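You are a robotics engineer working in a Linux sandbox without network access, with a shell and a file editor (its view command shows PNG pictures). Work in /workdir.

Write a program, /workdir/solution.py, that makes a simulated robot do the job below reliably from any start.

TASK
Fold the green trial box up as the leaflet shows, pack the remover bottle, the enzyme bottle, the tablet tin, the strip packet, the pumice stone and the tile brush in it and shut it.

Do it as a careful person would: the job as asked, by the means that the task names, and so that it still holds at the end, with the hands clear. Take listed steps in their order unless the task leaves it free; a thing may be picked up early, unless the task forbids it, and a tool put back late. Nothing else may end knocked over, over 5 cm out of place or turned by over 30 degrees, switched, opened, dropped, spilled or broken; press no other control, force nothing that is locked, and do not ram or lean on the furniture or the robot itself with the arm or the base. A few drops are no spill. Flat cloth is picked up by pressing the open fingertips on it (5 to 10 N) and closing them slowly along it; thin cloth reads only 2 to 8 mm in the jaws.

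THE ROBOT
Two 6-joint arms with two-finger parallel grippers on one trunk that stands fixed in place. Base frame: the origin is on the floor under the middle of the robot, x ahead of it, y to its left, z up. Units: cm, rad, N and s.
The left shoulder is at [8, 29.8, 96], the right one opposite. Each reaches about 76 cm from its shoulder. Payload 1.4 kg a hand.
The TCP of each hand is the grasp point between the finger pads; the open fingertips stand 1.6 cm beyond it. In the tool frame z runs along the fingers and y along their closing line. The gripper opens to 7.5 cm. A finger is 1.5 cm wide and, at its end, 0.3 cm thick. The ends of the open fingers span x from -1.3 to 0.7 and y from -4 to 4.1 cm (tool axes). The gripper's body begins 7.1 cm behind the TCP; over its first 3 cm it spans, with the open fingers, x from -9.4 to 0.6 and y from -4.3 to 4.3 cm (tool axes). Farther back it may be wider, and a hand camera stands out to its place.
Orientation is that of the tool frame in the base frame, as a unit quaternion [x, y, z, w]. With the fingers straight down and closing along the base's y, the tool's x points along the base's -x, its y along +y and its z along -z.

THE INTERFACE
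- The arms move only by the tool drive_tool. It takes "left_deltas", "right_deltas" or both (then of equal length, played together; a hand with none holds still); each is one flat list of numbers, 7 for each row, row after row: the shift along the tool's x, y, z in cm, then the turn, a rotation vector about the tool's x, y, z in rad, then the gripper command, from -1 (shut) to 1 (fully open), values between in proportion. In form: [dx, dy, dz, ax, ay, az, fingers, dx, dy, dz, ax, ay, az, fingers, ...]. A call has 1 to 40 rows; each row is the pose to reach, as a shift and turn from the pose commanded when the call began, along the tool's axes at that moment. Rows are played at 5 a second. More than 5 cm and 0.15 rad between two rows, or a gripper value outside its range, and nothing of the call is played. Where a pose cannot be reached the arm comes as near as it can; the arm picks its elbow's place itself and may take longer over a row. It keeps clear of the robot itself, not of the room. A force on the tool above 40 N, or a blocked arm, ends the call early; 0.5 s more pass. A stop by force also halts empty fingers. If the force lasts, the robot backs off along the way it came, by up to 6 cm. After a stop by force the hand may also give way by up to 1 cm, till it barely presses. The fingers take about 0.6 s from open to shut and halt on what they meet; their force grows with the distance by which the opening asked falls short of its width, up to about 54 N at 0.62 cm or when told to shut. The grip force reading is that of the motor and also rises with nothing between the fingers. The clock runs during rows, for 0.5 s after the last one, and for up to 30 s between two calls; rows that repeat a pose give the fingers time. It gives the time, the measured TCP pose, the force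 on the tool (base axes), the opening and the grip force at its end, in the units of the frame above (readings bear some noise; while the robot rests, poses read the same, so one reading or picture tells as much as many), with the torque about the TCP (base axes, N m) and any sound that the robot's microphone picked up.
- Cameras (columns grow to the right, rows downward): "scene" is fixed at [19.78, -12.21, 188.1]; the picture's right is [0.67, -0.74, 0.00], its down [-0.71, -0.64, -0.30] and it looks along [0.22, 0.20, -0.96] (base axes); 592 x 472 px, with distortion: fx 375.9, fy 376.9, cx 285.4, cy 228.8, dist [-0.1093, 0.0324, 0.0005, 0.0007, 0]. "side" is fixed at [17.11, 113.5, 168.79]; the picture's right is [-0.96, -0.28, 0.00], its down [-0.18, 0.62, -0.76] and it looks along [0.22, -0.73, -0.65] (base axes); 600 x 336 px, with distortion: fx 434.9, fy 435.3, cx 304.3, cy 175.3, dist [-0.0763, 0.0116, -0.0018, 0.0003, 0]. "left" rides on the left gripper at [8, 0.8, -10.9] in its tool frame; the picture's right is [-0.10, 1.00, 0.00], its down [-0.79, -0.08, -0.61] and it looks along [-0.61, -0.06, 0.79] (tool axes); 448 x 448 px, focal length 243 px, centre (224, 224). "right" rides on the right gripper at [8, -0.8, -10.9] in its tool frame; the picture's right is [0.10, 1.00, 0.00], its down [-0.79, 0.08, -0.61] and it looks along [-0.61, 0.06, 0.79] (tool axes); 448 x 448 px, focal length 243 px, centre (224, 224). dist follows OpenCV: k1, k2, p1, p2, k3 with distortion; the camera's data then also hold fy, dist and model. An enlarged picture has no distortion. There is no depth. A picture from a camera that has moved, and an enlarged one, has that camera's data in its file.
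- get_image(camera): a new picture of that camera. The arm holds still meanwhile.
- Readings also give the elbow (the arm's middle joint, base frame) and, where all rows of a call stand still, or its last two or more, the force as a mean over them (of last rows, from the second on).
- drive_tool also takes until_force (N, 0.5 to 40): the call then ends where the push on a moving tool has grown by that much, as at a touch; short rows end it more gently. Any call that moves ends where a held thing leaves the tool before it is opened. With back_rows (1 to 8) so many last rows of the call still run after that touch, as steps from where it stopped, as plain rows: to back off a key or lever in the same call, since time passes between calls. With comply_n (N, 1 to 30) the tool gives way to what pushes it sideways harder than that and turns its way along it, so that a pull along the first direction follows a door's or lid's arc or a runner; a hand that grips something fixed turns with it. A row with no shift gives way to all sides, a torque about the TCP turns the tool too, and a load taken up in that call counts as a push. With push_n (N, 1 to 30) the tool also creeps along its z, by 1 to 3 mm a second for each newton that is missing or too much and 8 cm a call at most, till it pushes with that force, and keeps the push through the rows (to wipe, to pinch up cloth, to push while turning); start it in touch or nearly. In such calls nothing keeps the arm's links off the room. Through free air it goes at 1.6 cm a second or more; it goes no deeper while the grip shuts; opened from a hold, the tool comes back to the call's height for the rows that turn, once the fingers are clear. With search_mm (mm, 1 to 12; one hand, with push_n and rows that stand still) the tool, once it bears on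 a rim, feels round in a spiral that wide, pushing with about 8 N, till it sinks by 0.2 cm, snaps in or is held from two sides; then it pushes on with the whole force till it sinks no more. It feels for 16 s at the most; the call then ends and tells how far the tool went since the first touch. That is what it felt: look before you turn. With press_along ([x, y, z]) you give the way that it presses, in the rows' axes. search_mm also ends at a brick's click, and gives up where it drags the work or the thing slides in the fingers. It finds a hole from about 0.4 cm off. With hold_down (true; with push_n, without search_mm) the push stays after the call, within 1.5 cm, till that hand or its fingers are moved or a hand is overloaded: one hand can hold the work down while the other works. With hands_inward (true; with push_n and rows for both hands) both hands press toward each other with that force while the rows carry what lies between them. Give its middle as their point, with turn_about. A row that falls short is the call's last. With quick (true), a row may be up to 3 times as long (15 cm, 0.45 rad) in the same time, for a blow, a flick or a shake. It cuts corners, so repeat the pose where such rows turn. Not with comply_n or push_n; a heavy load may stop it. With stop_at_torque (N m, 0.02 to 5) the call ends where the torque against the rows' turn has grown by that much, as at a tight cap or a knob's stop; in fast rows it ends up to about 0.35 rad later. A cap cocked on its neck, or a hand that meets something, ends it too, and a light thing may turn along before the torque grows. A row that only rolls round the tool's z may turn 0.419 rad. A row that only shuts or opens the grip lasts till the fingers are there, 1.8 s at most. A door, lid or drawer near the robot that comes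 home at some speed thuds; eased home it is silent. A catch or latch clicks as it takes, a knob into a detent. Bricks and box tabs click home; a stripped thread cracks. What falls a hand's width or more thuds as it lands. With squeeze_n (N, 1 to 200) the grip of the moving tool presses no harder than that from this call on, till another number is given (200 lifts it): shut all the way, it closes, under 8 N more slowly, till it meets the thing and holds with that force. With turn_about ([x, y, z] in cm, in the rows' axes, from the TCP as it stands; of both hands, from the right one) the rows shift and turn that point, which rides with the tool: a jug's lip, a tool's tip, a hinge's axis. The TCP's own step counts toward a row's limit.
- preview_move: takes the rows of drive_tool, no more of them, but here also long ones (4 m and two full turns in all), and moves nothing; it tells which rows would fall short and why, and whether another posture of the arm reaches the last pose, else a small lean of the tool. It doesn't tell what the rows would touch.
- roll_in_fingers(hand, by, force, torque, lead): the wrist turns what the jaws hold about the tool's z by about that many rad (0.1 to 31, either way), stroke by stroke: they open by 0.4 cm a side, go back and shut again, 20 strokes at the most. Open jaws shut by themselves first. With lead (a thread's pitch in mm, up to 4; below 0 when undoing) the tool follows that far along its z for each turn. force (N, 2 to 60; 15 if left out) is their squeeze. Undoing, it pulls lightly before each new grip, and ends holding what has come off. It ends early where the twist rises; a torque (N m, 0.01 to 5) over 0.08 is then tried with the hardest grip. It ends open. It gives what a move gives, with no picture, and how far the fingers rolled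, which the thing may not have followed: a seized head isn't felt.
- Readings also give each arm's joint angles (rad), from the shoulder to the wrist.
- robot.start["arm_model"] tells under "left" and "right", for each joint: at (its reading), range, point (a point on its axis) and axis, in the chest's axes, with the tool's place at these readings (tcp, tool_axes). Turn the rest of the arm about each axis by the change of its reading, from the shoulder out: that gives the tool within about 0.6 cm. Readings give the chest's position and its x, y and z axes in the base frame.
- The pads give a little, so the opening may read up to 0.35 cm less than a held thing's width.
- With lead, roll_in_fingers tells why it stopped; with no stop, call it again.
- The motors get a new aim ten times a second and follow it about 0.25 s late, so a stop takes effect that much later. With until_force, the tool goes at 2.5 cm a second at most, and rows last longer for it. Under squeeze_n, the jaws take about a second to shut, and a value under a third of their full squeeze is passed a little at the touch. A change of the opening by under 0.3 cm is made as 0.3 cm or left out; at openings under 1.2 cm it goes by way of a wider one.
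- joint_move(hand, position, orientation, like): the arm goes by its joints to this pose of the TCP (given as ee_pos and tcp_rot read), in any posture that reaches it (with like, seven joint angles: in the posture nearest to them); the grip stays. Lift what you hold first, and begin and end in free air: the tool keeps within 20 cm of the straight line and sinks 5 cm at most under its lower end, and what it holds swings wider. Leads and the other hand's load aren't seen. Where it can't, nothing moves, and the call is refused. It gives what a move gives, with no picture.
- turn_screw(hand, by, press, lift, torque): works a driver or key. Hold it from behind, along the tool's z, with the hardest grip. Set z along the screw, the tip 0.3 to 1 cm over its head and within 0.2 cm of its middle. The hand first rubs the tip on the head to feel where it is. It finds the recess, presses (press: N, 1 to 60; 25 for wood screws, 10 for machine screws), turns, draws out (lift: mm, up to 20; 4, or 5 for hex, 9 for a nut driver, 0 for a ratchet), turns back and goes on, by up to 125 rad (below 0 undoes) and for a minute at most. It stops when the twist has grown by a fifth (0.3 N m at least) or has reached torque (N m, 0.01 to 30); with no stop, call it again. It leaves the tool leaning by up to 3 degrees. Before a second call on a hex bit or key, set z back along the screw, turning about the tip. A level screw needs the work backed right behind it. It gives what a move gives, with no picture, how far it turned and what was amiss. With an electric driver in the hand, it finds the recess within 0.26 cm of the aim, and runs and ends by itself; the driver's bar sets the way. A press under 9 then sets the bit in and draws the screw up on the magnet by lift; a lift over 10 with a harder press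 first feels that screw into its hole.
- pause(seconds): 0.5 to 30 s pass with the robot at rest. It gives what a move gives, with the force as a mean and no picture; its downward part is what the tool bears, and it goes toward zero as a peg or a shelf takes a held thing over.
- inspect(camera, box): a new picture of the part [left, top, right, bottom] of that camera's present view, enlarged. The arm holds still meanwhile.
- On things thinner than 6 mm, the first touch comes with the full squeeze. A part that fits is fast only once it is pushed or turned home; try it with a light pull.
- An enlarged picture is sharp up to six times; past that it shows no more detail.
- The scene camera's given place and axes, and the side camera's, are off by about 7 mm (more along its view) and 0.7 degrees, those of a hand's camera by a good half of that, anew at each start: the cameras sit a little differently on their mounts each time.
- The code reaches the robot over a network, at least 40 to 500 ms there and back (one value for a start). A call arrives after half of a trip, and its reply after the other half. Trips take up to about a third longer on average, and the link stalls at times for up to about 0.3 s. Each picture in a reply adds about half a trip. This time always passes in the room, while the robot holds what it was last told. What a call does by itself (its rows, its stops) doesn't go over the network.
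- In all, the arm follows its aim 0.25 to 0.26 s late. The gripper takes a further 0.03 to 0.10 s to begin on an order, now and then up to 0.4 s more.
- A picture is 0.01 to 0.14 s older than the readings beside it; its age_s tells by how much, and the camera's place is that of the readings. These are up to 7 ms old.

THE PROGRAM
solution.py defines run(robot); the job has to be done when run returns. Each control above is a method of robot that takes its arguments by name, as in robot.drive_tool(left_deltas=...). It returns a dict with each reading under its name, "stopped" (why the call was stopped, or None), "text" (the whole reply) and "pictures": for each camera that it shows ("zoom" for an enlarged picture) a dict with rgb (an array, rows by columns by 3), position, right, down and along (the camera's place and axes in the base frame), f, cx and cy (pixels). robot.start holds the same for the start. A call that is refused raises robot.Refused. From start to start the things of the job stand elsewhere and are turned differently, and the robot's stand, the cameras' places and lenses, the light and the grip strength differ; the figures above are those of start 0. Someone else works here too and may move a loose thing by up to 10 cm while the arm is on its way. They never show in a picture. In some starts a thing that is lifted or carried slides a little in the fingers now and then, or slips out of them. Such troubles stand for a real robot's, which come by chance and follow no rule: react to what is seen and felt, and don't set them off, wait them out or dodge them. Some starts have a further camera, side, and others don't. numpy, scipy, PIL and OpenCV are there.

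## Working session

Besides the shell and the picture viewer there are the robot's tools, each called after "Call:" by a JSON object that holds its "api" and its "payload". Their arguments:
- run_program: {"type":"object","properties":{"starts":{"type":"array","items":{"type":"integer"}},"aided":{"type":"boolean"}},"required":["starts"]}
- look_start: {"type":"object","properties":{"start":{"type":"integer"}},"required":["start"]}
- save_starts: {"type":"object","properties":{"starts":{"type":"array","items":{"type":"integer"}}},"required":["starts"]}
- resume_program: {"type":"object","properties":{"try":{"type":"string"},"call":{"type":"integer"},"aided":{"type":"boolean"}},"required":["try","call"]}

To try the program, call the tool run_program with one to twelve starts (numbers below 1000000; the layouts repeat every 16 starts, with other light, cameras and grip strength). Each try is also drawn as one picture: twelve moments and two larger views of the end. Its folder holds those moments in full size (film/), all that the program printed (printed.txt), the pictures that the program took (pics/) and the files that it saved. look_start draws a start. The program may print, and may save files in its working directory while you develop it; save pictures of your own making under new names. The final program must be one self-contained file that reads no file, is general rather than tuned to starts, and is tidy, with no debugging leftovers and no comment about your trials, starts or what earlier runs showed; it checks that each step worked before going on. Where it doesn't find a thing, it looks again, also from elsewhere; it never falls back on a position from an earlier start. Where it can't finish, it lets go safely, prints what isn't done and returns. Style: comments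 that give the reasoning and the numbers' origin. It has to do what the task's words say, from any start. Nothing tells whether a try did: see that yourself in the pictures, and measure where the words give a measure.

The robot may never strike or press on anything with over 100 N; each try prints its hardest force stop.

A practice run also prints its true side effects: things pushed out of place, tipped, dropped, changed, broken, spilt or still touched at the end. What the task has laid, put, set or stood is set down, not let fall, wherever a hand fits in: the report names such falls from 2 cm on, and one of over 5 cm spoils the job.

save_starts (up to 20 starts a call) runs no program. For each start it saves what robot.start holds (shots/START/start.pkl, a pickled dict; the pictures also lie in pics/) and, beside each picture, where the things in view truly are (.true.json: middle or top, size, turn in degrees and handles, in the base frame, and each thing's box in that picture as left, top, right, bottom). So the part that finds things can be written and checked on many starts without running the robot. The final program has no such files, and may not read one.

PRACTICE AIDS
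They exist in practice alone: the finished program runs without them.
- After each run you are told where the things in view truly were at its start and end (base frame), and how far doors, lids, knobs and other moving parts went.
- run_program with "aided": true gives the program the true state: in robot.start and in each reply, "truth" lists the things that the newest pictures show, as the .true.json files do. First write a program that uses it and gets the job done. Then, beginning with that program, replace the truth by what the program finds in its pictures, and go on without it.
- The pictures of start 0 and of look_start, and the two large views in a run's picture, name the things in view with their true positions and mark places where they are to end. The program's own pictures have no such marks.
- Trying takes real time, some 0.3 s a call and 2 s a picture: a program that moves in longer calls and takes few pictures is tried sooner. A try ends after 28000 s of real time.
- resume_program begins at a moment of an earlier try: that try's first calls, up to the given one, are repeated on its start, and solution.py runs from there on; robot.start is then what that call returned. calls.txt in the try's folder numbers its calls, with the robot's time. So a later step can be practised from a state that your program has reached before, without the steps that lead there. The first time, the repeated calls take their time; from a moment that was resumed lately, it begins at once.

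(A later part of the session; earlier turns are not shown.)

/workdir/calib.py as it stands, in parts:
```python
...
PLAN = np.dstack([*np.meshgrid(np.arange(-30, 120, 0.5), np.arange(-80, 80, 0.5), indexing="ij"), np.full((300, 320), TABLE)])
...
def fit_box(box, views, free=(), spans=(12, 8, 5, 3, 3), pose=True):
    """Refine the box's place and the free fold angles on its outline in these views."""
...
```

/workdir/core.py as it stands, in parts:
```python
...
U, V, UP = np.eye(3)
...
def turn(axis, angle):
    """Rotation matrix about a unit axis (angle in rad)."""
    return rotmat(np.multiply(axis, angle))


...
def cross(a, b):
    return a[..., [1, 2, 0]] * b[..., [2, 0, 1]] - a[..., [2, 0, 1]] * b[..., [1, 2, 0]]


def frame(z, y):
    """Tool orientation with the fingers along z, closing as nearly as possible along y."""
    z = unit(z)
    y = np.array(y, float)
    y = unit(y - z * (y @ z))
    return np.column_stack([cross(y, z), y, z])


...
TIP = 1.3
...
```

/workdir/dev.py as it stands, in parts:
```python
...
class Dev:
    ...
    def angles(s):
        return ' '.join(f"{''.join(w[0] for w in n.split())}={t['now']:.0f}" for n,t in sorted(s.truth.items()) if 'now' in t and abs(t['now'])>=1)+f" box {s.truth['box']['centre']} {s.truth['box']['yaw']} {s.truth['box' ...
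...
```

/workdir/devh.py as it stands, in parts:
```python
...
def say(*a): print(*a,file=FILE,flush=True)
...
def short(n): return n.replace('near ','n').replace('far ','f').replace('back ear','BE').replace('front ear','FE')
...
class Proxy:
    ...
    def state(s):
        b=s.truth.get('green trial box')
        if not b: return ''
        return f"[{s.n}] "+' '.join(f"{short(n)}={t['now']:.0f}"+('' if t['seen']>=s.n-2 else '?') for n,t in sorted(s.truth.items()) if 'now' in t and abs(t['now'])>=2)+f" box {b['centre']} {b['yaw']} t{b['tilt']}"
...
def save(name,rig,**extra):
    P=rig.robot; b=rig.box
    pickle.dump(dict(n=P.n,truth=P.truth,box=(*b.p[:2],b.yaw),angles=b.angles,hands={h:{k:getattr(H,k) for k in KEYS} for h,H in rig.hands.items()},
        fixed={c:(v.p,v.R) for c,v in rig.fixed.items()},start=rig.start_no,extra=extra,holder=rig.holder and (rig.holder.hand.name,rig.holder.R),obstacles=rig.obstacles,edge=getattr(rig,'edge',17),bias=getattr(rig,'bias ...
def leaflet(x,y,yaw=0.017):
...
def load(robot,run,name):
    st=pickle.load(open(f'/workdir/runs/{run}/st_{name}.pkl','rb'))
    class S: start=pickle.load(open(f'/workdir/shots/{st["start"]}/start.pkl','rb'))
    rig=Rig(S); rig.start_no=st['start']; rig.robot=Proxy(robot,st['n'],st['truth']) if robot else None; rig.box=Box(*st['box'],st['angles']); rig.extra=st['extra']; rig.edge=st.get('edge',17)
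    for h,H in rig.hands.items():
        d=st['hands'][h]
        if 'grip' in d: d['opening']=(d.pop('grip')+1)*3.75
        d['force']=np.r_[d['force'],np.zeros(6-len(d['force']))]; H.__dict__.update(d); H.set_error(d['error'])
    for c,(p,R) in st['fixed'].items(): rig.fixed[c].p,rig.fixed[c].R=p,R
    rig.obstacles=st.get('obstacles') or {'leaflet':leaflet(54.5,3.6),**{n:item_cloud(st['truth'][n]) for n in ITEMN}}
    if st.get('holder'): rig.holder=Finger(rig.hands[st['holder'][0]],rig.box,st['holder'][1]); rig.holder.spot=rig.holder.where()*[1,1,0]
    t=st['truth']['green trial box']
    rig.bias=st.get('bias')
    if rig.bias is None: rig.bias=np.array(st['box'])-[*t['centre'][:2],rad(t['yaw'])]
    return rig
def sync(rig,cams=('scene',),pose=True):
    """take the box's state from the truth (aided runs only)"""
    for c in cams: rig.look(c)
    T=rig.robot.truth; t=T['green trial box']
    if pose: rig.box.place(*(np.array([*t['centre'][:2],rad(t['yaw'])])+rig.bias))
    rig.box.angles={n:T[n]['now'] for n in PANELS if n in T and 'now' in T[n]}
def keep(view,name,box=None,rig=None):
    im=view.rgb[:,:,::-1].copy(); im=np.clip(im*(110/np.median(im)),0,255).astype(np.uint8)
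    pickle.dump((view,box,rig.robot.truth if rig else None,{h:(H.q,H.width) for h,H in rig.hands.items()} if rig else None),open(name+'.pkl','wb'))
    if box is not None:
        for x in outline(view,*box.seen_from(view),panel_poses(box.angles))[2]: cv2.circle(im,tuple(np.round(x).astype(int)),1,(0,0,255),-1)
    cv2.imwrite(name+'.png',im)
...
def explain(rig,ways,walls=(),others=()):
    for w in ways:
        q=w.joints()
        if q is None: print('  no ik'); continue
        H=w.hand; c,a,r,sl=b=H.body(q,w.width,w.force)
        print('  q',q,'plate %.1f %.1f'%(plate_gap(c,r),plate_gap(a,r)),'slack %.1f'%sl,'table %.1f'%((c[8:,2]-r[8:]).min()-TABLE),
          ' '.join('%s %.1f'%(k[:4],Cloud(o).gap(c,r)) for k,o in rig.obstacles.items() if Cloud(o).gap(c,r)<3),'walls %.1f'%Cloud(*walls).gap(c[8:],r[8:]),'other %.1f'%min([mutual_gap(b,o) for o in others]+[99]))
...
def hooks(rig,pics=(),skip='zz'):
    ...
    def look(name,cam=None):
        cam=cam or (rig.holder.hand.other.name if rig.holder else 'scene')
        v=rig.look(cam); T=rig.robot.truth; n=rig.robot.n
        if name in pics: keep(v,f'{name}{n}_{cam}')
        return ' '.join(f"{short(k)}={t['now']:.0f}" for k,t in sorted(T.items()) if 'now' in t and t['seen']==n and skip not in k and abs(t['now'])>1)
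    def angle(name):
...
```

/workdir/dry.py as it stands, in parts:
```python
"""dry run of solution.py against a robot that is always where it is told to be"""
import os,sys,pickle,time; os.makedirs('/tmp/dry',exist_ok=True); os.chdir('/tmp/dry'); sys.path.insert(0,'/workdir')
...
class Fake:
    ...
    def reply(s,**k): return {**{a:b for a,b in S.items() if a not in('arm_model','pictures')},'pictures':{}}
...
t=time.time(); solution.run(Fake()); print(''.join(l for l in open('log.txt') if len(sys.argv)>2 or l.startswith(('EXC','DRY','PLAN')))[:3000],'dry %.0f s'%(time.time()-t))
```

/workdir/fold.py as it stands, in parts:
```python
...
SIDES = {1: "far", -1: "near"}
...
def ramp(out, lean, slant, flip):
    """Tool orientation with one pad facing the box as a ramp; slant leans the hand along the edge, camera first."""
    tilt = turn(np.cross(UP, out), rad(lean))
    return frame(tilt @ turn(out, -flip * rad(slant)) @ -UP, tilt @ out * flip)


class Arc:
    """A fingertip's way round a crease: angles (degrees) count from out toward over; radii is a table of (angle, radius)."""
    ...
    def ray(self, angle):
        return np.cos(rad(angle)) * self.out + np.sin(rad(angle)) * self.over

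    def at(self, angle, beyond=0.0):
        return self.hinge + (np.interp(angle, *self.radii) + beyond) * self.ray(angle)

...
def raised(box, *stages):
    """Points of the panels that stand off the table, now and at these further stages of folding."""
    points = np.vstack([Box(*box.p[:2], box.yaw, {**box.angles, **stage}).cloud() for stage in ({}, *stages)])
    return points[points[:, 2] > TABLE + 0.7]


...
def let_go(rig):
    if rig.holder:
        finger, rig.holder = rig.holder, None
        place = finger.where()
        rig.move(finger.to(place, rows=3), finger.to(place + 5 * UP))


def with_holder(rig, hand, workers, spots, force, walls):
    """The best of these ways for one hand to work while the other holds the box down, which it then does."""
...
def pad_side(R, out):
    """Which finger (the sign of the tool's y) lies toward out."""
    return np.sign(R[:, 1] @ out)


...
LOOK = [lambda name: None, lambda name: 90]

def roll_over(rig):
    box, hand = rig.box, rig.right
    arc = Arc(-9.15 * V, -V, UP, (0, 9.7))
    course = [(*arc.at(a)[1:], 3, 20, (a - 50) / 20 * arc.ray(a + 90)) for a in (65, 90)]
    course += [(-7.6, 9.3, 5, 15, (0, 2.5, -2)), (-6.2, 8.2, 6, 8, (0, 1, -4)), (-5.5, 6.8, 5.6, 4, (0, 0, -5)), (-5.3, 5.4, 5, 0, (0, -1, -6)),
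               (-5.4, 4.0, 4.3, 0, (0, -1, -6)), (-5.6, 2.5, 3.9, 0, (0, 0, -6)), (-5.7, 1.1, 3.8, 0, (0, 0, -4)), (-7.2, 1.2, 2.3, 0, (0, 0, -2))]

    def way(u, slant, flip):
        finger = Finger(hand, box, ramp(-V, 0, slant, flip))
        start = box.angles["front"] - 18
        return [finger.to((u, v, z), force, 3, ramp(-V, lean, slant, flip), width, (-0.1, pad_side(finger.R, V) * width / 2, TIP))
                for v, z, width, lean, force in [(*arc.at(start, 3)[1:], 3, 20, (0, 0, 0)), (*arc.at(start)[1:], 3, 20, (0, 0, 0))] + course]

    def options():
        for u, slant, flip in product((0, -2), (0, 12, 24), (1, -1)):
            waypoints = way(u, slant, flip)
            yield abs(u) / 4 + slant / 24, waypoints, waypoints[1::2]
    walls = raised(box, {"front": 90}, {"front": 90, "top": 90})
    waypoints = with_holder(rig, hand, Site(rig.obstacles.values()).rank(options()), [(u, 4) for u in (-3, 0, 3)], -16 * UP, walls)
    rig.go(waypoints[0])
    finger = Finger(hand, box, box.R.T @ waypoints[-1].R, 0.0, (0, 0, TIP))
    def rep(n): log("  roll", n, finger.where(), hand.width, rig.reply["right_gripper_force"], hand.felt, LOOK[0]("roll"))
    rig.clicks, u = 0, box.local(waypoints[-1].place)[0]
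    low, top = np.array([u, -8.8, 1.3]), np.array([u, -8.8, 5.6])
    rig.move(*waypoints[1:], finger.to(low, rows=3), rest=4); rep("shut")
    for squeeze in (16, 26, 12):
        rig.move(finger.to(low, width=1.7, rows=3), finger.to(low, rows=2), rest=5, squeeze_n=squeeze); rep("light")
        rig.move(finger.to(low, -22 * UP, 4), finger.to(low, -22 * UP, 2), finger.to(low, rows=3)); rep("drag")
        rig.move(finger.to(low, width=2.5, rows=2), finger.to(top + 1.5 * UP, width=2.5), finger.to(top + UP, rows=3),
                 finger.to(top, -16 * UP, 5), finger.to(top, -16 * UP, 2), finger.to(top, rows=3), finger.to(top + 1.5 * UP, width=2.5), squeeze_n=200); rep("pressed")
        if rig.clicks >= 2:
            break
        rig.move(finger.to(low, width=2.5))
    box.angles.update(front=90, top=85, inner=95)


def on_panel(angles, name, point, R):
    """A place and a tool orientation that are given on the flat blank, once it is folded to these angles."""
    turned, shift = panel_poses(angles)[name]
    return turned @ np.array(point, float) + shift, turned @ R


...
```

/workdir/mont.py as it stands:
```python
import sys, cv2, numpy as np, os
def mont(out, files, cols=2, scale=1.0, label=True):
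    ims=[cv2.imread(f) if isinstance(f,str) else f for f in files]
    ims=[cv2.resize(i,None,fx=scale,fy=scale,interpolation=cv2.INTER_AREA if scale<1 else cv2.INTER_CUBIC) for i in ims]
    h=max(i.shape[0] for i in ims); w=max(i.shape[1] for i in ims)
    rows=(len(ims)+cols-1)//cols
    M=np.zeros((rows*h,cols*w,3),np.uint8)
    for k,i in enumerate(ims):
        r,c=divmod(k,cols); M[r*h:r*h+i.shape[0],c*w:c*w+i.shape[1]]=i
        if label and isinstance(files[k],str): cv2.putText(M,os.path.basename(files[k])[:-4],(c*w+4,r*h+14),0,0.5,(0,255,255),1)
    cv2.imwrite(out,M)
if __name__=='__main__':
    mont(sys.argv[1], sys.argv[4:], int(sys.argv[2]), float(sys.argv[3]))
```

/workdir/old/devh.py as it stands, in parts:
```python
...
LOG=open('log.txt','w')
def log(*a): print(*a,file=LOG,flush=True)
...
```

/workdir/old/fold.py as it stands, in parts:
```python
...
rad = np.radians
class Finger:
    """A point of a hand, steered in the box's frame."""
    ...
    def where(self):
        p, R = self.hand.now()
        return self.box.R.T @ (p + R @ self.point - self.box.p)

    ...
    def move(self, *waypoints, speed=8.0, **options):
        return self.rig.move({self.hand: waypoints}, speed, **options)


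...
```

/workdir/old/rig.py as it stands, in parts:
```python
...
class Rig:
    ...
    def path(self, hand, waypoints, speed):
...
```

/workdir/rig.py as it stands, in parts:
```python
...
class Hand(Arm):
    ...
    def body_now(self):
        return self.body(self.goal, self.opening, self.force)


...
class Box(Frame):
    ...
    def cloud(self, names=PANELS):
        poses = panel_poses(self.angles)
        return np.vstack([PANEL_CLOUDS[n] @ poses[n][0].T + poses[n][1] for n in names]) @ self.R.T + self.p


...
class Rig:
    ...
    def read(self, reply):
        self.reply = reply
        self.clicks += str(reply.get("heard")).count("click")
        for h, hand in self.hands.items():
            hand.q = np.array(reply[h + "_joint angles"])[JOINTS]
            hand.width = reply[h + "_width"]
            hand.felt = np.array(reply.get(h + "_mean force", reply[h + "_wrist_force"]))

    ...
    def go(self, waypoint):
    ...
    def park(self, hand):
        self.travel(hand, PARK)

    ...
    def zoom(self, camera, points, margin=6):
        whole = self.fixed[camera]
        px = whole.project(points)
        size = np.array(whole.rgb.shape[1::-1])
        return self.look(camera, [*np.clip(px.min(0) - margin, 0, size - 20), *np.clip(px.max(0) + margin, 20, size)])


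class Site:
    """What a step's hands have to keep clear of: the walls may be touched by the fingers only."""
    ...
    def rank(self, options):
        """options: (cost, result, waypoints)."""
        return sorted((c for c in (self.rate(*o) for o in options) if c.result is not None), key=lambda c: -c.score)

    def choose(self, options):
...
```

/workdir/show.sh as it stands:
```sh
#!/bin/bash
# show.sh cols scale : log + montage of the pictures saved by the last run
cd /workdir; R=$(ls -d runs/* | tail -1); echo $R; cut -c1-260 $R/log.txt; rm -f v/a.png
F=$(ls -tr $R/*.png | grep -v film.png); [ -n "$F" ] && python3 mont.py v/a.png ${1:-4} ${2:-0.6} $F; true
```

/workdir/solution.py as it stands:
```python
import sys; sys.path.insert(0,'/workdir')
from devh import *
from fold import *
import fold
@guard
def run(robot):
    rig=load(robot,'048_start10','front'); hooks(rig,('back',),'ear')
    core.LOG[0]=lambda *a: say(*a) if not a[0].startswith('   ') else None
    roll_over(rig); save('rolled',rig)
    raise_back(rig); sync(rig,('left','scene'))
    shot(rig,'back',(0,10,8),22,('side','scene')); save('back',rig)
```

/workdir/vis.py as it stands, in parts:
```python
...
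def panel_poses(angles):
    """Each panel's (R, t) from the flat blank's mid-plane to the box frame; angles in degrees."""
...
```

```bash
cd /workdir
python3 - <<'E'
import re
s=open('fold.py').read()
a=s.index("def roll_over"); b=s.index("def on_panel")
s=s[:a]+'''def roll_over(rig):
    box, hand = rig.box, rig.right
    arc = Arc(-9.15 * V, -V, UP, (0, 9.7))
    course = [(*arc.at(a)[1:], 3, 20, (a - 50) / 20 * arc.ray(a + 90)) for a in (box.angles["front"] - 18, 65, 90)]
    course += [(-7.6, 9.3, 5, 15, (0, 2.5, -2)), (-6.2, 8.2, 6, 8, (0, 1, -4)), (-5.5, 6.8, 5.6, 4, (0, 0, -5)), (-5.3, 5.4, 5, 0, (0, -1, -6)),
               (-5.4, 4.0, 4.3, 0, (0, -1, -6)), (-5.6, 2.5, 3.9, 0, (0, 0, -6)), (-5.7, 1.1, 3.8, -3, (0, 0, -4)), (-7.0, 1.2, 2.9, -10, (0, 0, -2)),
               (-8.4, 1.2, 1.25, -15, (0, 0, 0))]

    def options():
        for u, slant, flip in product((0, -2), (0, 12, 24), (1, -1)):
            finger = Finger(hand, box, ramp(-V, 0, slant, flip))

            def to(v, z, width, lean, force=(0, 0, 0), rows=3, u=u, finger=finger, slant=slant, flip=flip):
                return finger.to((u, v, z), force, rows, ramp(-V, lean, slant, flip), width, (-0.1, pad_side(finger.R, V) * width / 2, TIP))
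            yield abs(u) / 4 + slant / 24, to, [to(*c) for c in course[1::2]]
    walls = raised(box, {"front": 90}, {"front": 90, "top": 90})
    to = with_holder(rig, hand, Site(rig.obstacles.values()).rank(options()), [(u, v) for u in (-3, 0, 3) for v in (4, 7.5)], -16 * UP, walls)
    rig.go(to(*arc.at(box.angles["front"] - 18, 3)[1:], 3, 20))
    finger = Finger(hand, box, np.eye(3), 0.0, (0, 0, TIP))
    def rep(n): log("  roll", n, finger.where(), hand.width, rig.reply["right_gripper_force"], hand.felt, LOOK[0]("roll"))
    rig.clicks = 0
    rig.move(*(to(*c) for c in course), rest=4); rep("shut")
    rig.move(to(-8.4, 1.0, 1.25, -15, -16 * UP), to(-8.4, 1.0, 1.6, -15, -12 * UP), rest=3); rep("drag")
    rig.move(to(-8.3, 1.0, 1.95, -15, -5 * UP), to(-8.0, 1.2, 2.8, -12), rest=3); rep("eased")
    rig.move(to(-7.4, 1.4, 2.8, 0), to(-7.4, 7.2, 2.8, 0), to(-8.8, 6.8, 0, 0), to(-8.8, 5.6, 0, 0, -16 * UP, 5), rest=2); rep("pressed")
    rig.move(to(-8.8, 5.6, 0, 0), to(-8.8, 8, 0, 0)); rep("off")
    box.angles.update(front=90, top=81, inner=98)


'''+s[b:]
open('fold.py','w').write(s)
s=open('devh.py').read()
s=s.replace("""        return ' '.join(f"{short(k)}={t['now']:.0f}" for k,t in sorted(T.items()) if 'now' in t and t['seen']==n and skip not in k and abs(t['now'])>1)""",
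"""        tab=''
        if name=='roll' and all(k in T and T[k]['seen']==n for k in('front','top','inner')):
            a=np.cumsum(np.radians([T[k]['now'] for k in('front','top','inner')])); tab=f" tab {[-9.15,.125]+np.array([-np.cos(a),np.sin(a)])@[5.33,.69,5.42]}"
        return ' '.join(f"{short(k)}={t['now']:.0f}" for k,t in sorted(T.items()) if 'now' in t and t['seen']==n and skip not in k and abs(t['now'])>1)+tab""")
open('devh.py','w').write(s)
E
python3 dry.py 10 all | cut -c1-200
```

```text
began 10:35:39
PLAN right 6 -2.6 1.1
  hold left [0.  7.5 0. ] [-0.01 -0.01  0.2 ] [0. 0. 0.]
  roll shut [-0.1  -9.    1.36] 1.25 0.1 [0. 0. 0.] 
  roll drag [-0.1  -9.17  1.21] 1.6 0.1 [0. 0. 0.] 
  roll eased [-0.1  -9.37  1.49] 2.8 0.1 [0. 0. 0.] 
  roll pressed [-0.1 -8.8  5.6] 0.0 0.1 [0. 0. 0.] 
  roll off [-0.1 -8.8  8. ] 0.0 0.1 [0. 0. 0.] 
CHECKPOINT rolled 193
PLAN left 14 -5.0 1.2
  hold right [ 0. -3.  0.] [-0.   0.   0.2] [0. 0. 0.]
end [ 2.5  36.12  0.  ] [-0.97 -0.18 -0.18] [ 0.26 -0.68 -0.68]
  down [-0.    0.79  0.  ] level -0.2
  pried 
  under [-0.   -2.2   0.31] [0. 0. 0.] 
  lifted 
  pinched 0.0 
  half [0. 0. 0.] 
  up [0. 0. 0.] 
back [215] far=88? fBE=83? fFE=85? front=48? near=85? nBE=82? nFE=90? box [39.5, -1.0, 74.1] 8.0 t0
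CHECKPOINT back 215
took 3 s calls,real,robot: {'drive_tool': [24.0, 0.0, 0.0], 't': 0.0, 'get_image': [11.0, 0.0, 0.0], 'inspect': [2.0, 0.0, 0.0]}
 dry 3 s
```

Call:
{"api": "resume_program", "payload": {"try": "048_start10", "call": 178, "aided": true}}

```text
start 10: the program ran to its end; ended at 587 s after 39 calls; force stops 0; side effects: trial box is still touched; picture: runs/055_start10/film.png
truly, at the start (base frame, cm): green trial box middle [35.3, -3.2, 74.1], turned -3.0 degrees; remover bottle middle [20.6, -25.1, 75.1], turned 98.0 degrees; green trial box inside top [35.3, -3.0, 74.3], turned -3.0 degrees; enzyme bottle middle [29.5, -32.4, 75.1], turned 48.0 degrees; tablet tin middle [58.4, -28.1, 75.1], turned 80.0 degrees; strip packet middle [35.9, 50.6, 75.0], turned 174.0 degrees; pumice stone middle [30.2, 43.3, 75.1], turned 57.0 degrees; tile brush middle [49.2, 33.8, 75.1], turned 117.0 degrees; green trial box front wall middle [34.6, -15.0, 74.1], turned to -0.0 degrees (shut 90.0, open 0.0); green trial box wall top middle [34.4, -18.0, 74.1], turned to -0.0 degrees (shut 90.0, open 0.0); green trial box left front ear middle [21.8, -14.1, 74.1], turned to -0.0 degrees (shut 90.0, open 0.0); green trial box inner wall middle [34.3, -20.9, 74.1], turned to -0.0 degrees (shut 90.0, open 0.0); green trial box left side middle [22.5, -2.4, 74.1], turned to 0.0 degrees (shut 90.0, open 0.0); green trial box right front ear middle [47.4, -15.6, 74.1], turned to -0.0 degrees (shut 90.0, open 0.0); green trial box right side middle [48.1, -3.9, 74.1], turned to 0.0 degrees (shut 90.0, open 0.0); green trial box back wall middle [36.0, 8.6, 74.1], turned to -0.0 degrees (shut 90.0, open 0.0)
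truly, at the end (base frame, cm): green trial box middle [39.6, -1.0, 74.1], turned 8.0 degrees; remover bottle middle [20.6, -25.1, 75.1], turned 98.0 degrees; green trial box inside top [39.5, -0.8, 74.3], turned 8.0 degrees; enzyme bottle middle [29.5, -32.4, 75.1], turned 48.0 degrees; tablet tin middle [58.4, -28.1, 75.1], turned 80.0 degrees; strip packet middle [35.9, 50.6, 75.0], turned 174.0 degrees; pumice stone middle [30.2, 43.3, 75.1], turned 57.0 degrees; tile brush middle [49.2, 33.8, 75.1], turned 117.0 degrees; green trial box inner wall middle [40.8, -9.4, 76.9], turned to 92.8 degrees (shut 90.0, open 0.0); green trial box front wall middle [40.9, -10.1, 76.8], turned to 89.5 degrees (shut 90.0, open 0.0); green trial box wall top middle [40.8, -9.7, 79.5], turned to 86.4 degrees (shut 90.0, open 0.0); green trial box left front ear middle [33.7, -10.8, 76.8], turned to 89.6 degrees (shut 90.0, open 0.0); green trial box left side middle [29.5, -2.4, 76.8], turned to 89.9 degrees (shut 90.0, open 0.0); green trial box right side middle [49.6, 0.5, 76.8], turned to 90.0 degrees (shut 90.0, open 0.0); green trial box left back ear middle [31.1, 7.1, 76.8], turned to 81.8 degrees (shut 90.0, open 0.0); green trial box right back ear middle [45.4, 9.1, 76.8], turned to 83.1 degrees (shut 90.0, open 0.0)
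truly, parts that move: green trial box front wall turns from 90 (shut) to 0 (open) degrees: -0 at the start, -0 to 90.5 on the way, 89.5 at the end; green trial box wall top turns from 90 (shut) to 0 (open) degrees: -0 at the start, -0 to 86.4 on the way, 86.4 at the end; green trial box left front ear turns from 90 (shut) to 0 (open) degrees: -0 at the start, -0 to 90.6 on the way, 89.6 at the end; green trial box inner wall turns from 90 (shut) to 0 (open) degrees: -0 at the start, -0 to 110.2 on the way, 92.8 at the end; green trial box left side turns from 90 (shut) to 0 (open) degrees: 0 at the start, 0 to 90 on the way, 89.9 at the end; green trial box right front ear turns from 90 (shut) to 0 (open) degrees: -0 at the start, -0 to 90.6 on the way, 89.6 at the end; green trial box right side turns from 90 (shut) to 0 (open) degrees: 0 at the start, 0 to 90.1 on the way, 90 at the end; green trial box back wall turns from 90 (shut) to 0 (open) degrees: -0 at the start, -0 to 2.4 on the way, 0.2 at the end
```

```bash
cd /workdir && ./show.sh 4 0.6
```

```text
runs/055_start10
began 10:36:10
PLAN right 6 -2.6 1.1
  hold left [0.  7.5 0. ] [-0.9   0.73 -0.29] [-2.42  2.43 21.58]
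  roll shut [-0.31 -9.13  2.04] 1.44 15.0 [-0.56 -2.92  2.44] back=2 front=90 inner=108 top=72 tab [-8.5   0.24]
   # 186 ['heard:click, click', 'heard: click, click']
  roll drag [-0.23 -9.04  1.22] 1.66 5.1 [0.84 0.25 9.59] front=90 inner=101 top=80 tab [-8.51  0.15]
  roll eased [-0.21 -9.16  1.43] 2.67 0.0 [ 1.83  1.63 -0.49] front=90 inner=100 top=80 tab [-8.39  0.17]
  roll pressed [-0.46 -8.8   5.06] 0.0 45.6 [ 1.    1.02 17.42] front=90 inner=93 top=86 tab [-8.39  0.09]
  roll off [-0.23 -8.73  7.86] 0.0 46.2 [-0.34 -0.01 -0.68] front=90 inner=93 top=86 tab [-8.39  0.09]
CHECKPOINT rolled 193
PLAN left 14 -5.0 1.2
  hold right [ 0. -3.  0.] [-0.47 -0.06 -0.24] [ 1.27 -4.06 20.59]
end [ 2.5  36.12  0.  ] [-0.97 -0.18 -0.18] [ 0.26 -0.68 -0.68]
  down [-0.5   0.77  0.  ] level -0.14
  pried far=90 front=90 inner=93 top=86
  under [ 0.46 -0.2   0.22] [-2.09 10.21  0.14] far=90 front=90 inner=93 top=86
  lifted far=90 front=90 inner=93 top=86
  pinched 0.0 far=90 front=90 inner=93 top=86
  half [-0.06  0.11 -1.02] far=90 front=90 inner=93 top=86
  up [-1.81  1.44 -1.44] far=90 front=90 inner=93 top=86
back [217] far=90 fBE=83 fFE=90? front=90 inner=93 near=90 nBE=82 nFE=90 top=86 box [39.6, -1.0, 74.1] 8.0 t0
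CHECKPOINT back 217
took 174 s calls,real,robot: {'drive_tool': [24.0, 155.0, 86.0], 't': 587.0, 'get_image': [13.0, 15.0, 0.0], 'inspect': [2.0, 2.0, 0.0]}
```

View /workdir/v/a.png

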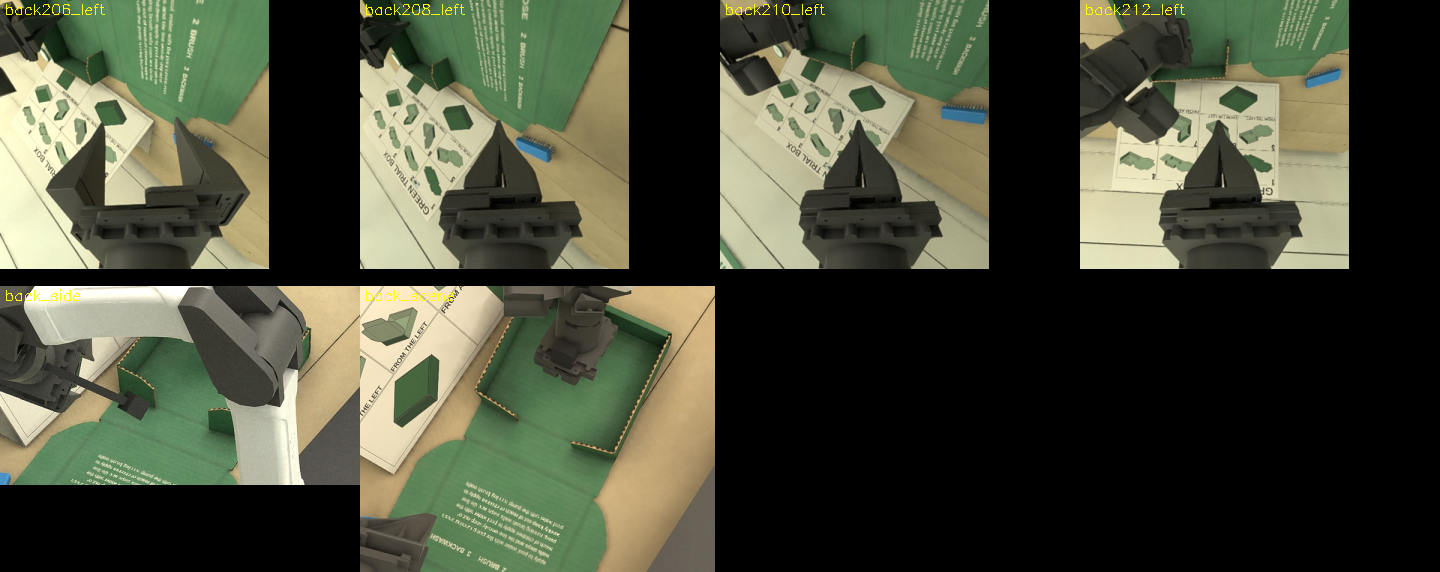

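```bash
cd /workdir
cat > /tmp/ws2.py <<'E'
import sys,os; os.chdir('/tmp'); sys.path.insert(0,'/workdir')
from devh import *
from fold import *
rig=load(None,'055_start10','rolled'); L,Rr=rig.left,rig.right
site=Site([rig.obstacles['leaflet']])
def held(hand,box,panel,point,R,angles,width=0,force=(0,0,0)):
    p,Rb=on_panel(angles,panel,point,R)
    return Finger(hand,box,Rb,width,(0,0,TIP)).to(p,force)
def tilt(box,hand):
    def o():
        for u,slant,flip in product((0,-4,4),(0,15,30,-15),(1,-1)):
            R=ramp(-V,0,slant,flip); H=np.array([u,9.15,0.1]); pt=R.T@(H-[u,-8.8,2.2])+[0,0,TIP]
            f=Finger(hand,box,R,0.9,pt)
            yield abs(u)/8+abs(slant)/40,(u,slant,flip),[f.to(H,-a/11*UP,R=turn(U,-rad(a))@R) for a in (0,30,60,90)]
    return site.choose(o())
def wing(box,hand,s,back=50):
    n=SIDES[s]+' wing'
    def o():
        for beta,flip,b2 in product((0,15,-10),(1,),(back,back+20)):
            z=-V*np.cos(rad(beta))-s*U*np.sin(rad(beta)); x=-s*U*flip; R=frame(z,np.cross(z,x))
            yield abs(beta)/30+(b2-back)/40,(beta,b2),[held(hand,box,n,(13.1*s,v,0),R,{'back':b,n:a},w) for v,b,a,w in((33,back,0,4),(27.7,back,0,0),(27.7,b2,75,0),(27.7,b2,145,0),(33,back,85,2))]
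    return site.choose(o())
def flap(box,hand,top=125,back=50):
    def o():
        for u,g,flip,e in product((0,-4,4),(0,20,40,60,-20,-40),(1,-1),(50,35,20)):
            z=-V*np.cos(rad(g))+U*np.sin(rad(g)); R=frame(z,UP*flip)
            yield abs(g)/80+(50-e)/30+abs(u)/10,(u,g,flip,e),[held(hand,box,'flap',(u,v,0),R,{'back':b,'flap':a},w) for v,b,a,w in((39,back,0,4),(33.4,back,0,0),(33.4,(back+e)/2,60,0),(33.4,e,top,0),(39,back,70,3))]
    return site.choose(o())
def fmt(c): return '   -   ' if c.result is None else f'{c.score:.1f}/{c.margin:.1f}{c.result}'.replace(' ','')
for yaw in (0,10,20,30,45):
    for x,y in ((36,-8),(36,4),(41,-8),(41,4)):
        b=Box(x,y,rad(yaw))
        print(yaw,x,y,'tilt',fmt(tilt(b,L)),'far',fmt(wing(b,L,1)),'near',fmt(wing(b,L,-1)),'flap',fmt(flap(b,L)))
E
time python3 /tmp/ws2.py
```

```text
0 36 -8 tilt    -    far -0.5/1.6(0,70) near    -    flap -1.0/2.6(0,40,-1,35)
0 36 4 tilt -15.7/-1.2(4,15,-1) far    -    near    -    flap -0.5/1.6(0,40,-1,50)
0 41 -8 tilt    -    far    -    near    -    flap -1.0/4.8(0,40,-1,35)
0 41 4 tilt -0.9/1.7(4,15,-1) far    -    near    -    flap -0.8/6.2(0,20,-1,35)
10 36 -8 tilt    -    far 0.0/1.8(0,50) near -0.5/2.0(15,50) flap -4.0/0.3(4,60,-1,35)
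10 36 4 tilt -7.7/-0.4(4,0,-1) far -11.5/-0.8(0,70) near    -    flap -0.8/2.1(0,20,-1,35)
10 41 -8 tilt    -    far -0.5/3.4(0,70) near -0.5/1.9(15,50) flap -1.6/2.6(4,60,-1,35)
10 41 4 tilt -6.2/-0.3(0,0,-1) far    -    near    -    flap -0.8/1.9(0,20,-1,35)
20 36 -8 tilt    -    far 0.0/7.6(0,50) near 0.0/3.3(0,50) flap -19.1/-1.4(4,60,-1,35)
20 36 4 tilt -17.7/-1.4(0,-15,-1) far -0.5/3.6(0,70) near    -    flap -1.5/1.2(0,40,-1,35)
20 41 -8 tilt    -    far 0.0/6.1(0,50) near 0.0/4.0(0,50) flap -3.6/0.5(4,60,-1,35)
20 41 4 tilt    -    far -0.5/2.6(0,70) near -15.6/-1.2(15,50) flap -1.0/1.7(0,40,-1,35)
30 36 -8 tilt    -    far 0.0/9.0(0,50) near 0.0/3.3(0,50) flap    -   
30 36 4 tilt    -    far 0.0/1.5(0,50) near 0.0/2.9(0,50) flap -4.0/0.2(4,40,-1,35)
30 41 -8 tilt    -    far 0.0/9.0(0,50) near 0.0/3.6(0,50) flap    -   
30 41 4 tilt    -    far 0.0/1.7(0,50) near 0.0/2.5(0,50) flap -6.8/-0.2(4,40,-1,35)
45 36 -8 tilt    -    far 0.0/6.1(0,50) near 0.0/3.2(0,50) flap    -   
45 36 4 tilt    -    far 0.0/5.3(0,50) near 0.0/2.9(0,50) flap    -   
45 41 -8 tilt    -    far 0.0/8.5(0,50) near 0.0/3.2(0,50) flap    -   
45 41 4 tilt    -    far 0.0/7.0(0,50) near 0.0/3.0(0,50) flap    -   
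real	0m6.610s
user	0m6.526s
sys	0m0.128s
```

```bash
cd /workdir && python3 - <<'E'
s=open('/tmp/ws2.py').read()
s=s[:s.index('for yaw in')].replace("def tilt(box,hand):","def tilt(box,hand,top):").replace("for a in (0,30,60,90)","for a in (0,top/2,top)")
s+='''
for yaw in (-15,0,10,20,30):
    for x,y in ((36,-8),(36,4),(41,-8),(41,4)):
        b=Box(x,y,rad(yaw))
        print(yaw,x,y,*(h.name[0]+' '+next((f'{t}:'+fmt(c) for t in (90,80,70,60,50,40,30) for c in [tilt(b,h,t)] if c.margin>1),'-').ljust(26) for h in (L,Rr)))
'''
open('/tmp/ws3.py','w').write(s)
E
python3 /tmp/ws3.py
```

```text
-15 36 -8 l 80:-0.4/2.8(0,15,-1)       r 40:-1.2/2.2(4,30,-1)      
-15 36 4 l 80:-0.4/1.9(0,15,-1)       r -                         
-15 41 -8 l 90:-1.0/1.4(-4,15,-1)      r 40:-1.3/1.2(0,30,-1)      
-15 41 4 l 90:-1.2/2.8(4,30,-1)       r -                         
0 36 -8 l 80:-0.8/1.6(0,30,-1)       r 40:-0.4/1.9(0,15,-1)      
0 36 4 l 80:0.0/2.0(0,0,-1)         r 30:-0.8/2.0(0,30,-1)      
0 41 -8 l 80:-0.8/5.3(0,30,-1)       r 40:-0.8/6.7(0,30,-1)      
0 41 4 l 90:-0.9/1.7(4,15,-1)       r 30:-0.8/5.8(0,30,-1)      
10 36 -8 l 80:-0.9/2.2(4,-15,1)       r 50:-0.8/4.0(0,30,-1)      
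10 36 4 l 80:0.0/3.6(0,0,-1)         r 40:-0.8/2.7(0,30,-1)      
10 41 -8 l -                          r 50:-0.8/6.7(0,30,-1)      
10 41 4 l 80:0.0/3.6(0,0,-1)         r 40:-0.8/2.5(0,30,-1)      
20 36 -8 l -                          r 60:-0.8/4.4(0,30,-1)      
20 36 4 l 80:0.0/4.5(0,0,-1)         r 40:-0.8/5.4(0,30,-1)      
20 41 -8 l -                          r 60:-0.8/6.7(0,30,-1)      
20 41 4 l 80:0.0/3.0(0,0,-1)         r 50:-1.2/2.4(-4,30,-1)     
30 36 -8 l -                          r 70:-0.8/3.5(0,30,-1)      
30 36 4 l 80:-0.4/3.2(0,-15,-1)      r 50:-0.8/6.7(0,30,-1)      
30 41 -8 l -                          r 70:-0.8/5.0(0,30,-1)      
30 41 4 l 80:0.0/1.6(0,0,-1)         r 60:-0.8/2.0(0,30,-1)      
```

```bash
cd /workdir && python3 - <<'E'
s=open('fold.py').read()
a=s.index("def on_panel")
s=s[:a]
open('fold.py','w').write(s.rstrip()+"\n")
open('lid.py','w').write('''from fold import *

WALL_GRIP = np.array([0, -8.8, 2.2])


def front_grips(hand, box):
    """Ways to take the box by its double front wall: (cost, finger, place)."""
    for u, slant, flip in product((0, -4, 4), (0, 15, 30, -15), (1, -1)):
        yield abs(u) / 8 + abs(slant) / 40, Finger(hand, box, ramp(-V, 0, slant, flip), 0.0, (0, 0, TIP)), WALL_GRIP + u * U


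def moved(finger, box):
    return Finger(finger.hand, box, finger.R, finger.width, finger.point)


def take_wall(rig, finger, place):
    rig.go(finger.to(place + 7 * UP, width=4.5))
    rig.move(finger.to(place, width=4.5), finger.to(place, rows=5), rest=4, squeeze_n=35)
    log("  wall", finger.hand.name, finger.where() - place, finger.hand.width)
    rig.holder, finger.spot = finger, place
    follow_grip(rig)


def follow_grip(rig):
    """The box goes where the hand that grips its wall goes."""
    finger = rig.holder
    p, R = finger.hand.now()
    along = R @ finger.R.T @ U
    yaw = np.arctan2(along[1], along[0])
    rig.box.place(*(p + R @ finger.point - turn(UP, yaw) @ finger.spot)[:2], yaw)


def leave_wall(rig):
    finger, rig.holder = rig.holder, None
    rig.move(finger.to(finger.spot, rows=3), finger.to(finger.spot, width=3.5, rows=3), finger.to(finger.spot + 7 * UP, width=3.5), squeeze_n=200)


def shift_box(rig, target, press=10):
    finger = rig.holder
    there = moved(finger, target)
    rig.move(finger.to(finger.spot + 0.3 * UP, rows=3), there.to(finger.spot + 0.3 * UP), there.to(finger.spot, -press * UP, 4), speed=6)
    follow_grip(rig)


def tip_tray(rig):
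    """Tip the tray up about the back crease while the lid stays on the table."""
    box = rig.box

    def tipped(finger, place, angle):
        hinge = np.array([place[0], 9.15, 0.1])
        return finger.to(hinge, -min(angle, 60) / 10 * UP, 1, turn(U, -rad(angle)) @ finger.R, point=finger.point + finger.R.T @ (hinge - place))

    def options():
        for hand, top in product(rig.hands.values(), (85, 78, 70, 60)):
            for cost, finger, place in front_grips(hand, box):
                yield cost + (85 - top) / 6, (finger, place, top), [finger.to(place + 7 * UP), *(tipped(finger, place, a) for a in (0, top / 2, top))]
    choice = Site(rig.obstacles.values()).choose(options())
    finger, place, top = choice.result
    log("PLAN tip", finger.hand.name, place, top, choice.margin)
    take_wall(rig, finger, place)
    log("  taken", LOOK[0]("tip"))
    rig.move(*(tipped(finger, place, a) for a in np.linspace(0, top, 26)), rest=15)
    log("  tipped", finger.hand.felt, LOOK[0]("tip"))
    rig.move(*(tipped(finger, place, a) for a in np.linspace(top, 0, 20)), finger.to(place))
    follow_grip(rig)
    box.angles["back"] = 0.5 * top
    log("  flat", LOOK[0]("tip"))


def pinching(hand, box, name, point, R, angles, width=0.0, tension=0.0, rows=1):
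    """The waypoint of a fingertip at a point of the flat blank, once it is folded to these angles."""
    poses = panel_poses(angles)
    turned, shift = poses[name]
    return Finger(hand, box, turned @ R, width, (0, 0, TIP)).to(turned @ np.array(point, float) + shift, tension * poses["lid"][0] @ V, rows)


def wing_ways(hand, box, s, upright):
    name, now = SIDES[s] + " wing", box.angles
    for splay, back in product((0, 15), (55, 70)):
        along = -V * np.cos(rad(splay)) - s * U * np.sin(rad(splay))
        R, point = frame(along, np.cross(along, -s * U)), np.array([13.0 * s, 27.9, 0])

        def to(width=0.0, draw=0.0, tension=0.0, rows=1, wing=None, R=R, point=point, **angles):
            angles = {**now, **angles, name: now.get(name, 0) if wing is None else wing}
            return pinching(hand, box, name, point - draw * R[:, 2], R, angles, width, tension, rows)
        yield splay / 30 + (back - 55) / 40, (to, back), [to(4.5, 5), to(), *([to(back=90, lid=0, tension=4)] if upright else []), to(back=back, wing=75), to(back=back, wing=148), to(2, 5, back=55, wing=85)]


def fold_wing(rig, s, upright=False):
    box, hand = rig.box, rig.left
    choice = Site(rig.obstacles.values(), other=rig.right.body_now()).choose(wing_ways(hand, box, s, upright))
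    log("PLAN wing", s, choice.margin, choice.result and choice.result[1])
    to, back = choice.result
    rig.go(to(4.5, 5))
    log("  before", LOOK[0]("wing"))
    rig.move(to(4.5), to(rows=4), rest=3)
    log("  pinched", hand.width, hand.felt, LOOK[0]("wing"))
    if upright:
        rig.move(*(to(back=a, lid=0, tension=4) for a in np.linspace(box.angles["back"], 91, 10)), rest=10)
        log("  upright", hand.felt, LOOK[0]("wing"))
        rig.move(*(to(back=a, lid=0) for a in np.linspace(86, back, 6)), rest=0)
    rig.move(*(to(back=back, wing=a) for a in np.linspace(0, 148, 16)), rest=15)
    log("  rolled", hand.width, hand.felt, LOOK[0]("wing"))
    rig.move(*(to(back=b, wing=a) for a, b in zip(np.linspace(140, 85, 7), np.linspace(back, 55, 7))), to(2.2, rows=3, back=55, wing=85), to(2.2, 6, back=55, wing=85))
    box.angles.update({"back": 54, SIDES[s] + " wing": 85})
    log("  left", LOOK[0]("wing"))


def flap_ways(hand, box):
    now = box.angles
    for u, slant, flip, low in product((0, -4, 4), (0, 20, 40), (1, -1), (50, 35)):
        R, point = frame(-V * np.cos(rad(slant)) + U * np.sin(rad(slant)), UP * flip), np.array([u, 33.6, 0])

        def to(width=0.0, draw=0.0, rows=1, R=R, point=point, **angles):
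            return pinching(hand, box, "flap", point - draw * R[:, 2], R, {**now, **angles}, width, 0, rows)
        yield slant / 80 + (50 - low) / 30 + abs(u) / 10, (to, low), [to(4.5, 6), to(), to(flap=60, back=(now["back"] + low) / 2), to(flap=125, back=low), to(3, 6, flap=72, back=45)]


def fold_flap(rig):
    box, hand = rig.box, rig.left
    choice = Site(rig.obstacles.values(), other=rig.right.body_now()).choose(flap_ways(hand, box))
    log("PLAN flap", choice.margin, choice.result and choice.result[1])
    to, low = choice.result
    rig.go(to(4.5, 6))
    rig.move(to(4.5), to(rows=4), rest=3)
    log("  pinched", hand.width, hand.felt, LOOK[0]("flap"))
    rig.move(*(to(flap=a, back=b) for a, b in zip(np.linspace(0, 125, 20), np.linspace(box.angles["back"], low, 20))), rest=15)
    log("  bent", hand.width, hand.felt, LOOK[0]("flap"))
    rig.move(*(to(flap=a, back=b) for a, b in zip(np.linspace(118, 72, 7), np.linspace(low, 48, 7))), to(3, rows=3, flap=72, back=48), to(3, 6, flap=72, back=48))
    box.angles.update(back=48, flap=72)
    log("  left", LOOK[0]("flap"))


def hold_wall(rig, poses):
    """The right hand takes the front wall in a way that serves for all these poses of the box."""
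    def options():
        for cost, finger, place in front_grips(rig.right, rig.box):
            yield cost, (finger, place), [finger.to(place + 7 * UP), *(moved(finger, b).to(place, -10 * UP) for b in (rig.box, *poses))]
    take_wall(rig, *Site(rig.obstacles.values()).choose(options()).result)
''')
open('solution.py','w').write('''import sys; sys.path.insert(0,'/workdir')
from devh import *
from lid import *
def see(rig,name,free):
    b=Box(*rig.box.p[:2],rig.box.yaw,rig.box.angles); v=rig.zoom('scene',b.cloud(),25); r=fit_box(b,[v],free,spans=(40,25,12,8,5,3)); keep(v,name,b,rig)
    say('SEE',r and (r['n'],r['good']),b.p[:2]-rig.bias[:2],np.degrees(b.yaw-rig.bias[2]).round(1),{n:round(b.angles.get(n,0)) for n in free},'model',rig.box.p[:2]-rig.bias[:2],np.degrees(rig.box.yaw-rig.bias[2]).round(1),rig.robot.state())
    sync(rig,pose=False)
@guard
def run(robot):
    rig=load(robot,'055_start10','rolled'); hooks(rig,('tip','wing','flap'),'ear')
    core.LOG[0]=lambda *a: say(*a) if not a[0].startswith('   ') else None
    let_go(rig)
    tip_tray(rig); leave_wall(rig); rig.park(rig.left)
    W,F=Box(41,-5,rad(25)),Box(40,2,rad(5))
    hold_wall(rig,[W,F]); shift_box(rig,W); see(rig,'tipped',('back','lid')); save('tipped',rig)
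    fold_wing(rig,1,True); see(rig,'far',('back','lid','far wing'))
    fold_wing(rig,-1); see(rig,'near',('back','lid','far wing','near wing')); save('wings',rig)
    rig.park(rig.left); shift_box(rig,F); fold_flap(rig); rig.park(rig.left); see(rig,'flap',('back','lid','far wing','near wing','flap')); save('flap',rig)
''')
s=open('devh.py').read()
s=s.replace("holder=rig.holder and (rig.holder.hand.name,rig.holder.R)","holder=rig.holder and (rig.holder.hand.name,rig.holder.R,rig.holder.point,rig.holder.spot)")
s=s.replace("    t=st['truth']['green trial box']\n    rig.bias","    if st.get('holder') and len(st['holder'])>2: rig.holder.point,rig.holder.spot=st['holder'][2:]\n    t=st['truth']['green trial box']\n    rig.bias")
open('devh.py','w').write(s)
E
python3 dry.py 10 all | cut -c1-160
```

```text
began 10:47:46
PLAN tip left [ 0.  -8.8  2.2] 85 1.9196661970725253
  wall left [-0.01 -0.01 -0.  ] 0.0
  taken 
  tipped [0. 0. 0.] 
  flat 
  wall right [-0.  0. -0.] 0.0
SEE (57, 36) [38.34 -0.5 ] 20.5 {'back': 92, 'lid': -38} model [40.42 -5.28] 25.4 [209] far=88? fBE=83? fFE=90? front=90? inner=93? near=90? nBE=82? nFE=90? top
CHECKPOINT tipped 209
PLAN wing 1 -99 None
EXC ['run:16', 'fold_wing:93'] TypeError('cannot unpack non-iterable NoneType object')
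took 1 s calls,real,robot: {'drive_tool': [12.0, 0.0, 0.0], 't': 0.0, 'get_image': [3.0, 0.0, 0.0], 'inspect': [1.0, 0.0, 0.0]}
 dry 1 s
```

```bash
cd /workdir && cat > /tmp/e.py <<'E'
import sys,os; os.chdir('/tmp'); sys.path.insert(0,'/workdir')
from devh import *
from lid import *
import devh
rig=load(None,'../../tmp/dry','tipped')
for s in (1,-1):
  for c,(to,b),ways in list(wing_ways(rig.left,rig.box,s,True))[:1]:
    print(s,b); explain(rig,ways,others=[rig.right.body_now()])
E
python3 /tmp/e.py
```

```text
1 55
  q [-0.26  0.28  2.    0.62  0.75  0.24] plate 17.4 16.3 slack 13.8 table 15.5  walls inf other 28.0
  q [-0.15  0.35  2.06  0.38  0.78  0.39] plate 16.4 15.2 slack 14.3 table 12.1  walls inf other 24.8
  no ik
  q [ 0.24  0.2   1.86  0.62  1.1  -0.56] plate 20.7 20.2 slack 17.7 table 21.0  walls inf other 15.2
  q [ 0.36 -0.09  2.26  0.47  1.15 -1.71] plate 15.4 15.1 slack 6.4 table 18.3  walls inf other 16.5
  q [ 0.2   0.08  1.83  0.79  1.08 -0.77] plate 22.7 22.5 slack 14.2 table 25.1  walls inf other 18.9
-1 55
  q [ 1.46 -1.32  2.92  0.69  1.8  -1.36] plate 3.3 4.3 slack 2.1 table 15.5  walls inf other 30.1
  q [ 1.35 -0.96  3.04  0.19  1.71 -1.44] plate 1.1 2.2 slack -0.3 table 12.1  walls inf other 27.5
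  q [ 1.18  0.38  1.5   1.22  1.55 -1.55] plate 12.0 12.7 slack 5.7 table 24.6  walls inf other 4.1
  q [ 0.96 -0.33  2.38  0.44  1.46 -0.42] plate 9.9 10.0 slack 9.1 table 21.0  walls inf other 14.4
  q [ 0.57 -0.27  2.41  0.42  1.24  0.51] plate 11.5 11.7 slack 10.8 table 18.3  walls inf other 16.3
  q [ 0.87 -0.46  2.28  0.67  1.41 -0.32] plate 12.1 12.6 slack 11.7 table 25.1  walls inf other 17.8
```

```bash
cd /workdir && sed -i 's/fold_wing(rig,1,True)/fold_wing(rig,1)/; s/Box(41,-5,rad(25))/Box(41,-5,rad(28))/' solution.py && python3 dry.py 10 all | cut -c1-100 | grep -v SEE
```

```text
began 10:48:04
PLAN tip left [ 0.  -8.8  2.2] 85 1.9196661970725253
  wall left [-0.01 -0.01 -0.  ] 0.0
  taken 
  tipped [0. 0. 0.] 
  flat 
  wall right [-0.  0. -0.] 0.0
CHECKPOINT tipped 209
PLAN wing 1 8.15099330132826 55
  before 
  pinched 0.0 [0. 0. 0.] 
  rolled 0.0 [0. 0. 0.] 
  left 
PLAN wing -1 4.824086786785708 55
  before 
  pinched 0.0 [0. 0. 0.] 
  rolled 0.0 [0. 0. 0.] 
  left 
CHECKPOINT wings 229
PLAN flap 2.252038204602968 35
  pinched 0.0 [0. 0. 0.] 
  bent 0.0 [0. 0. 0.] 
  left 
CHECKPOINT flap 240
took 2 s calls,real,robot: {'drive_tool': [29.0, 0.0, 0.0], 't': 0.0, 'get_image': [14.0, 0.0, 0.0],
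 dry 2 s
```

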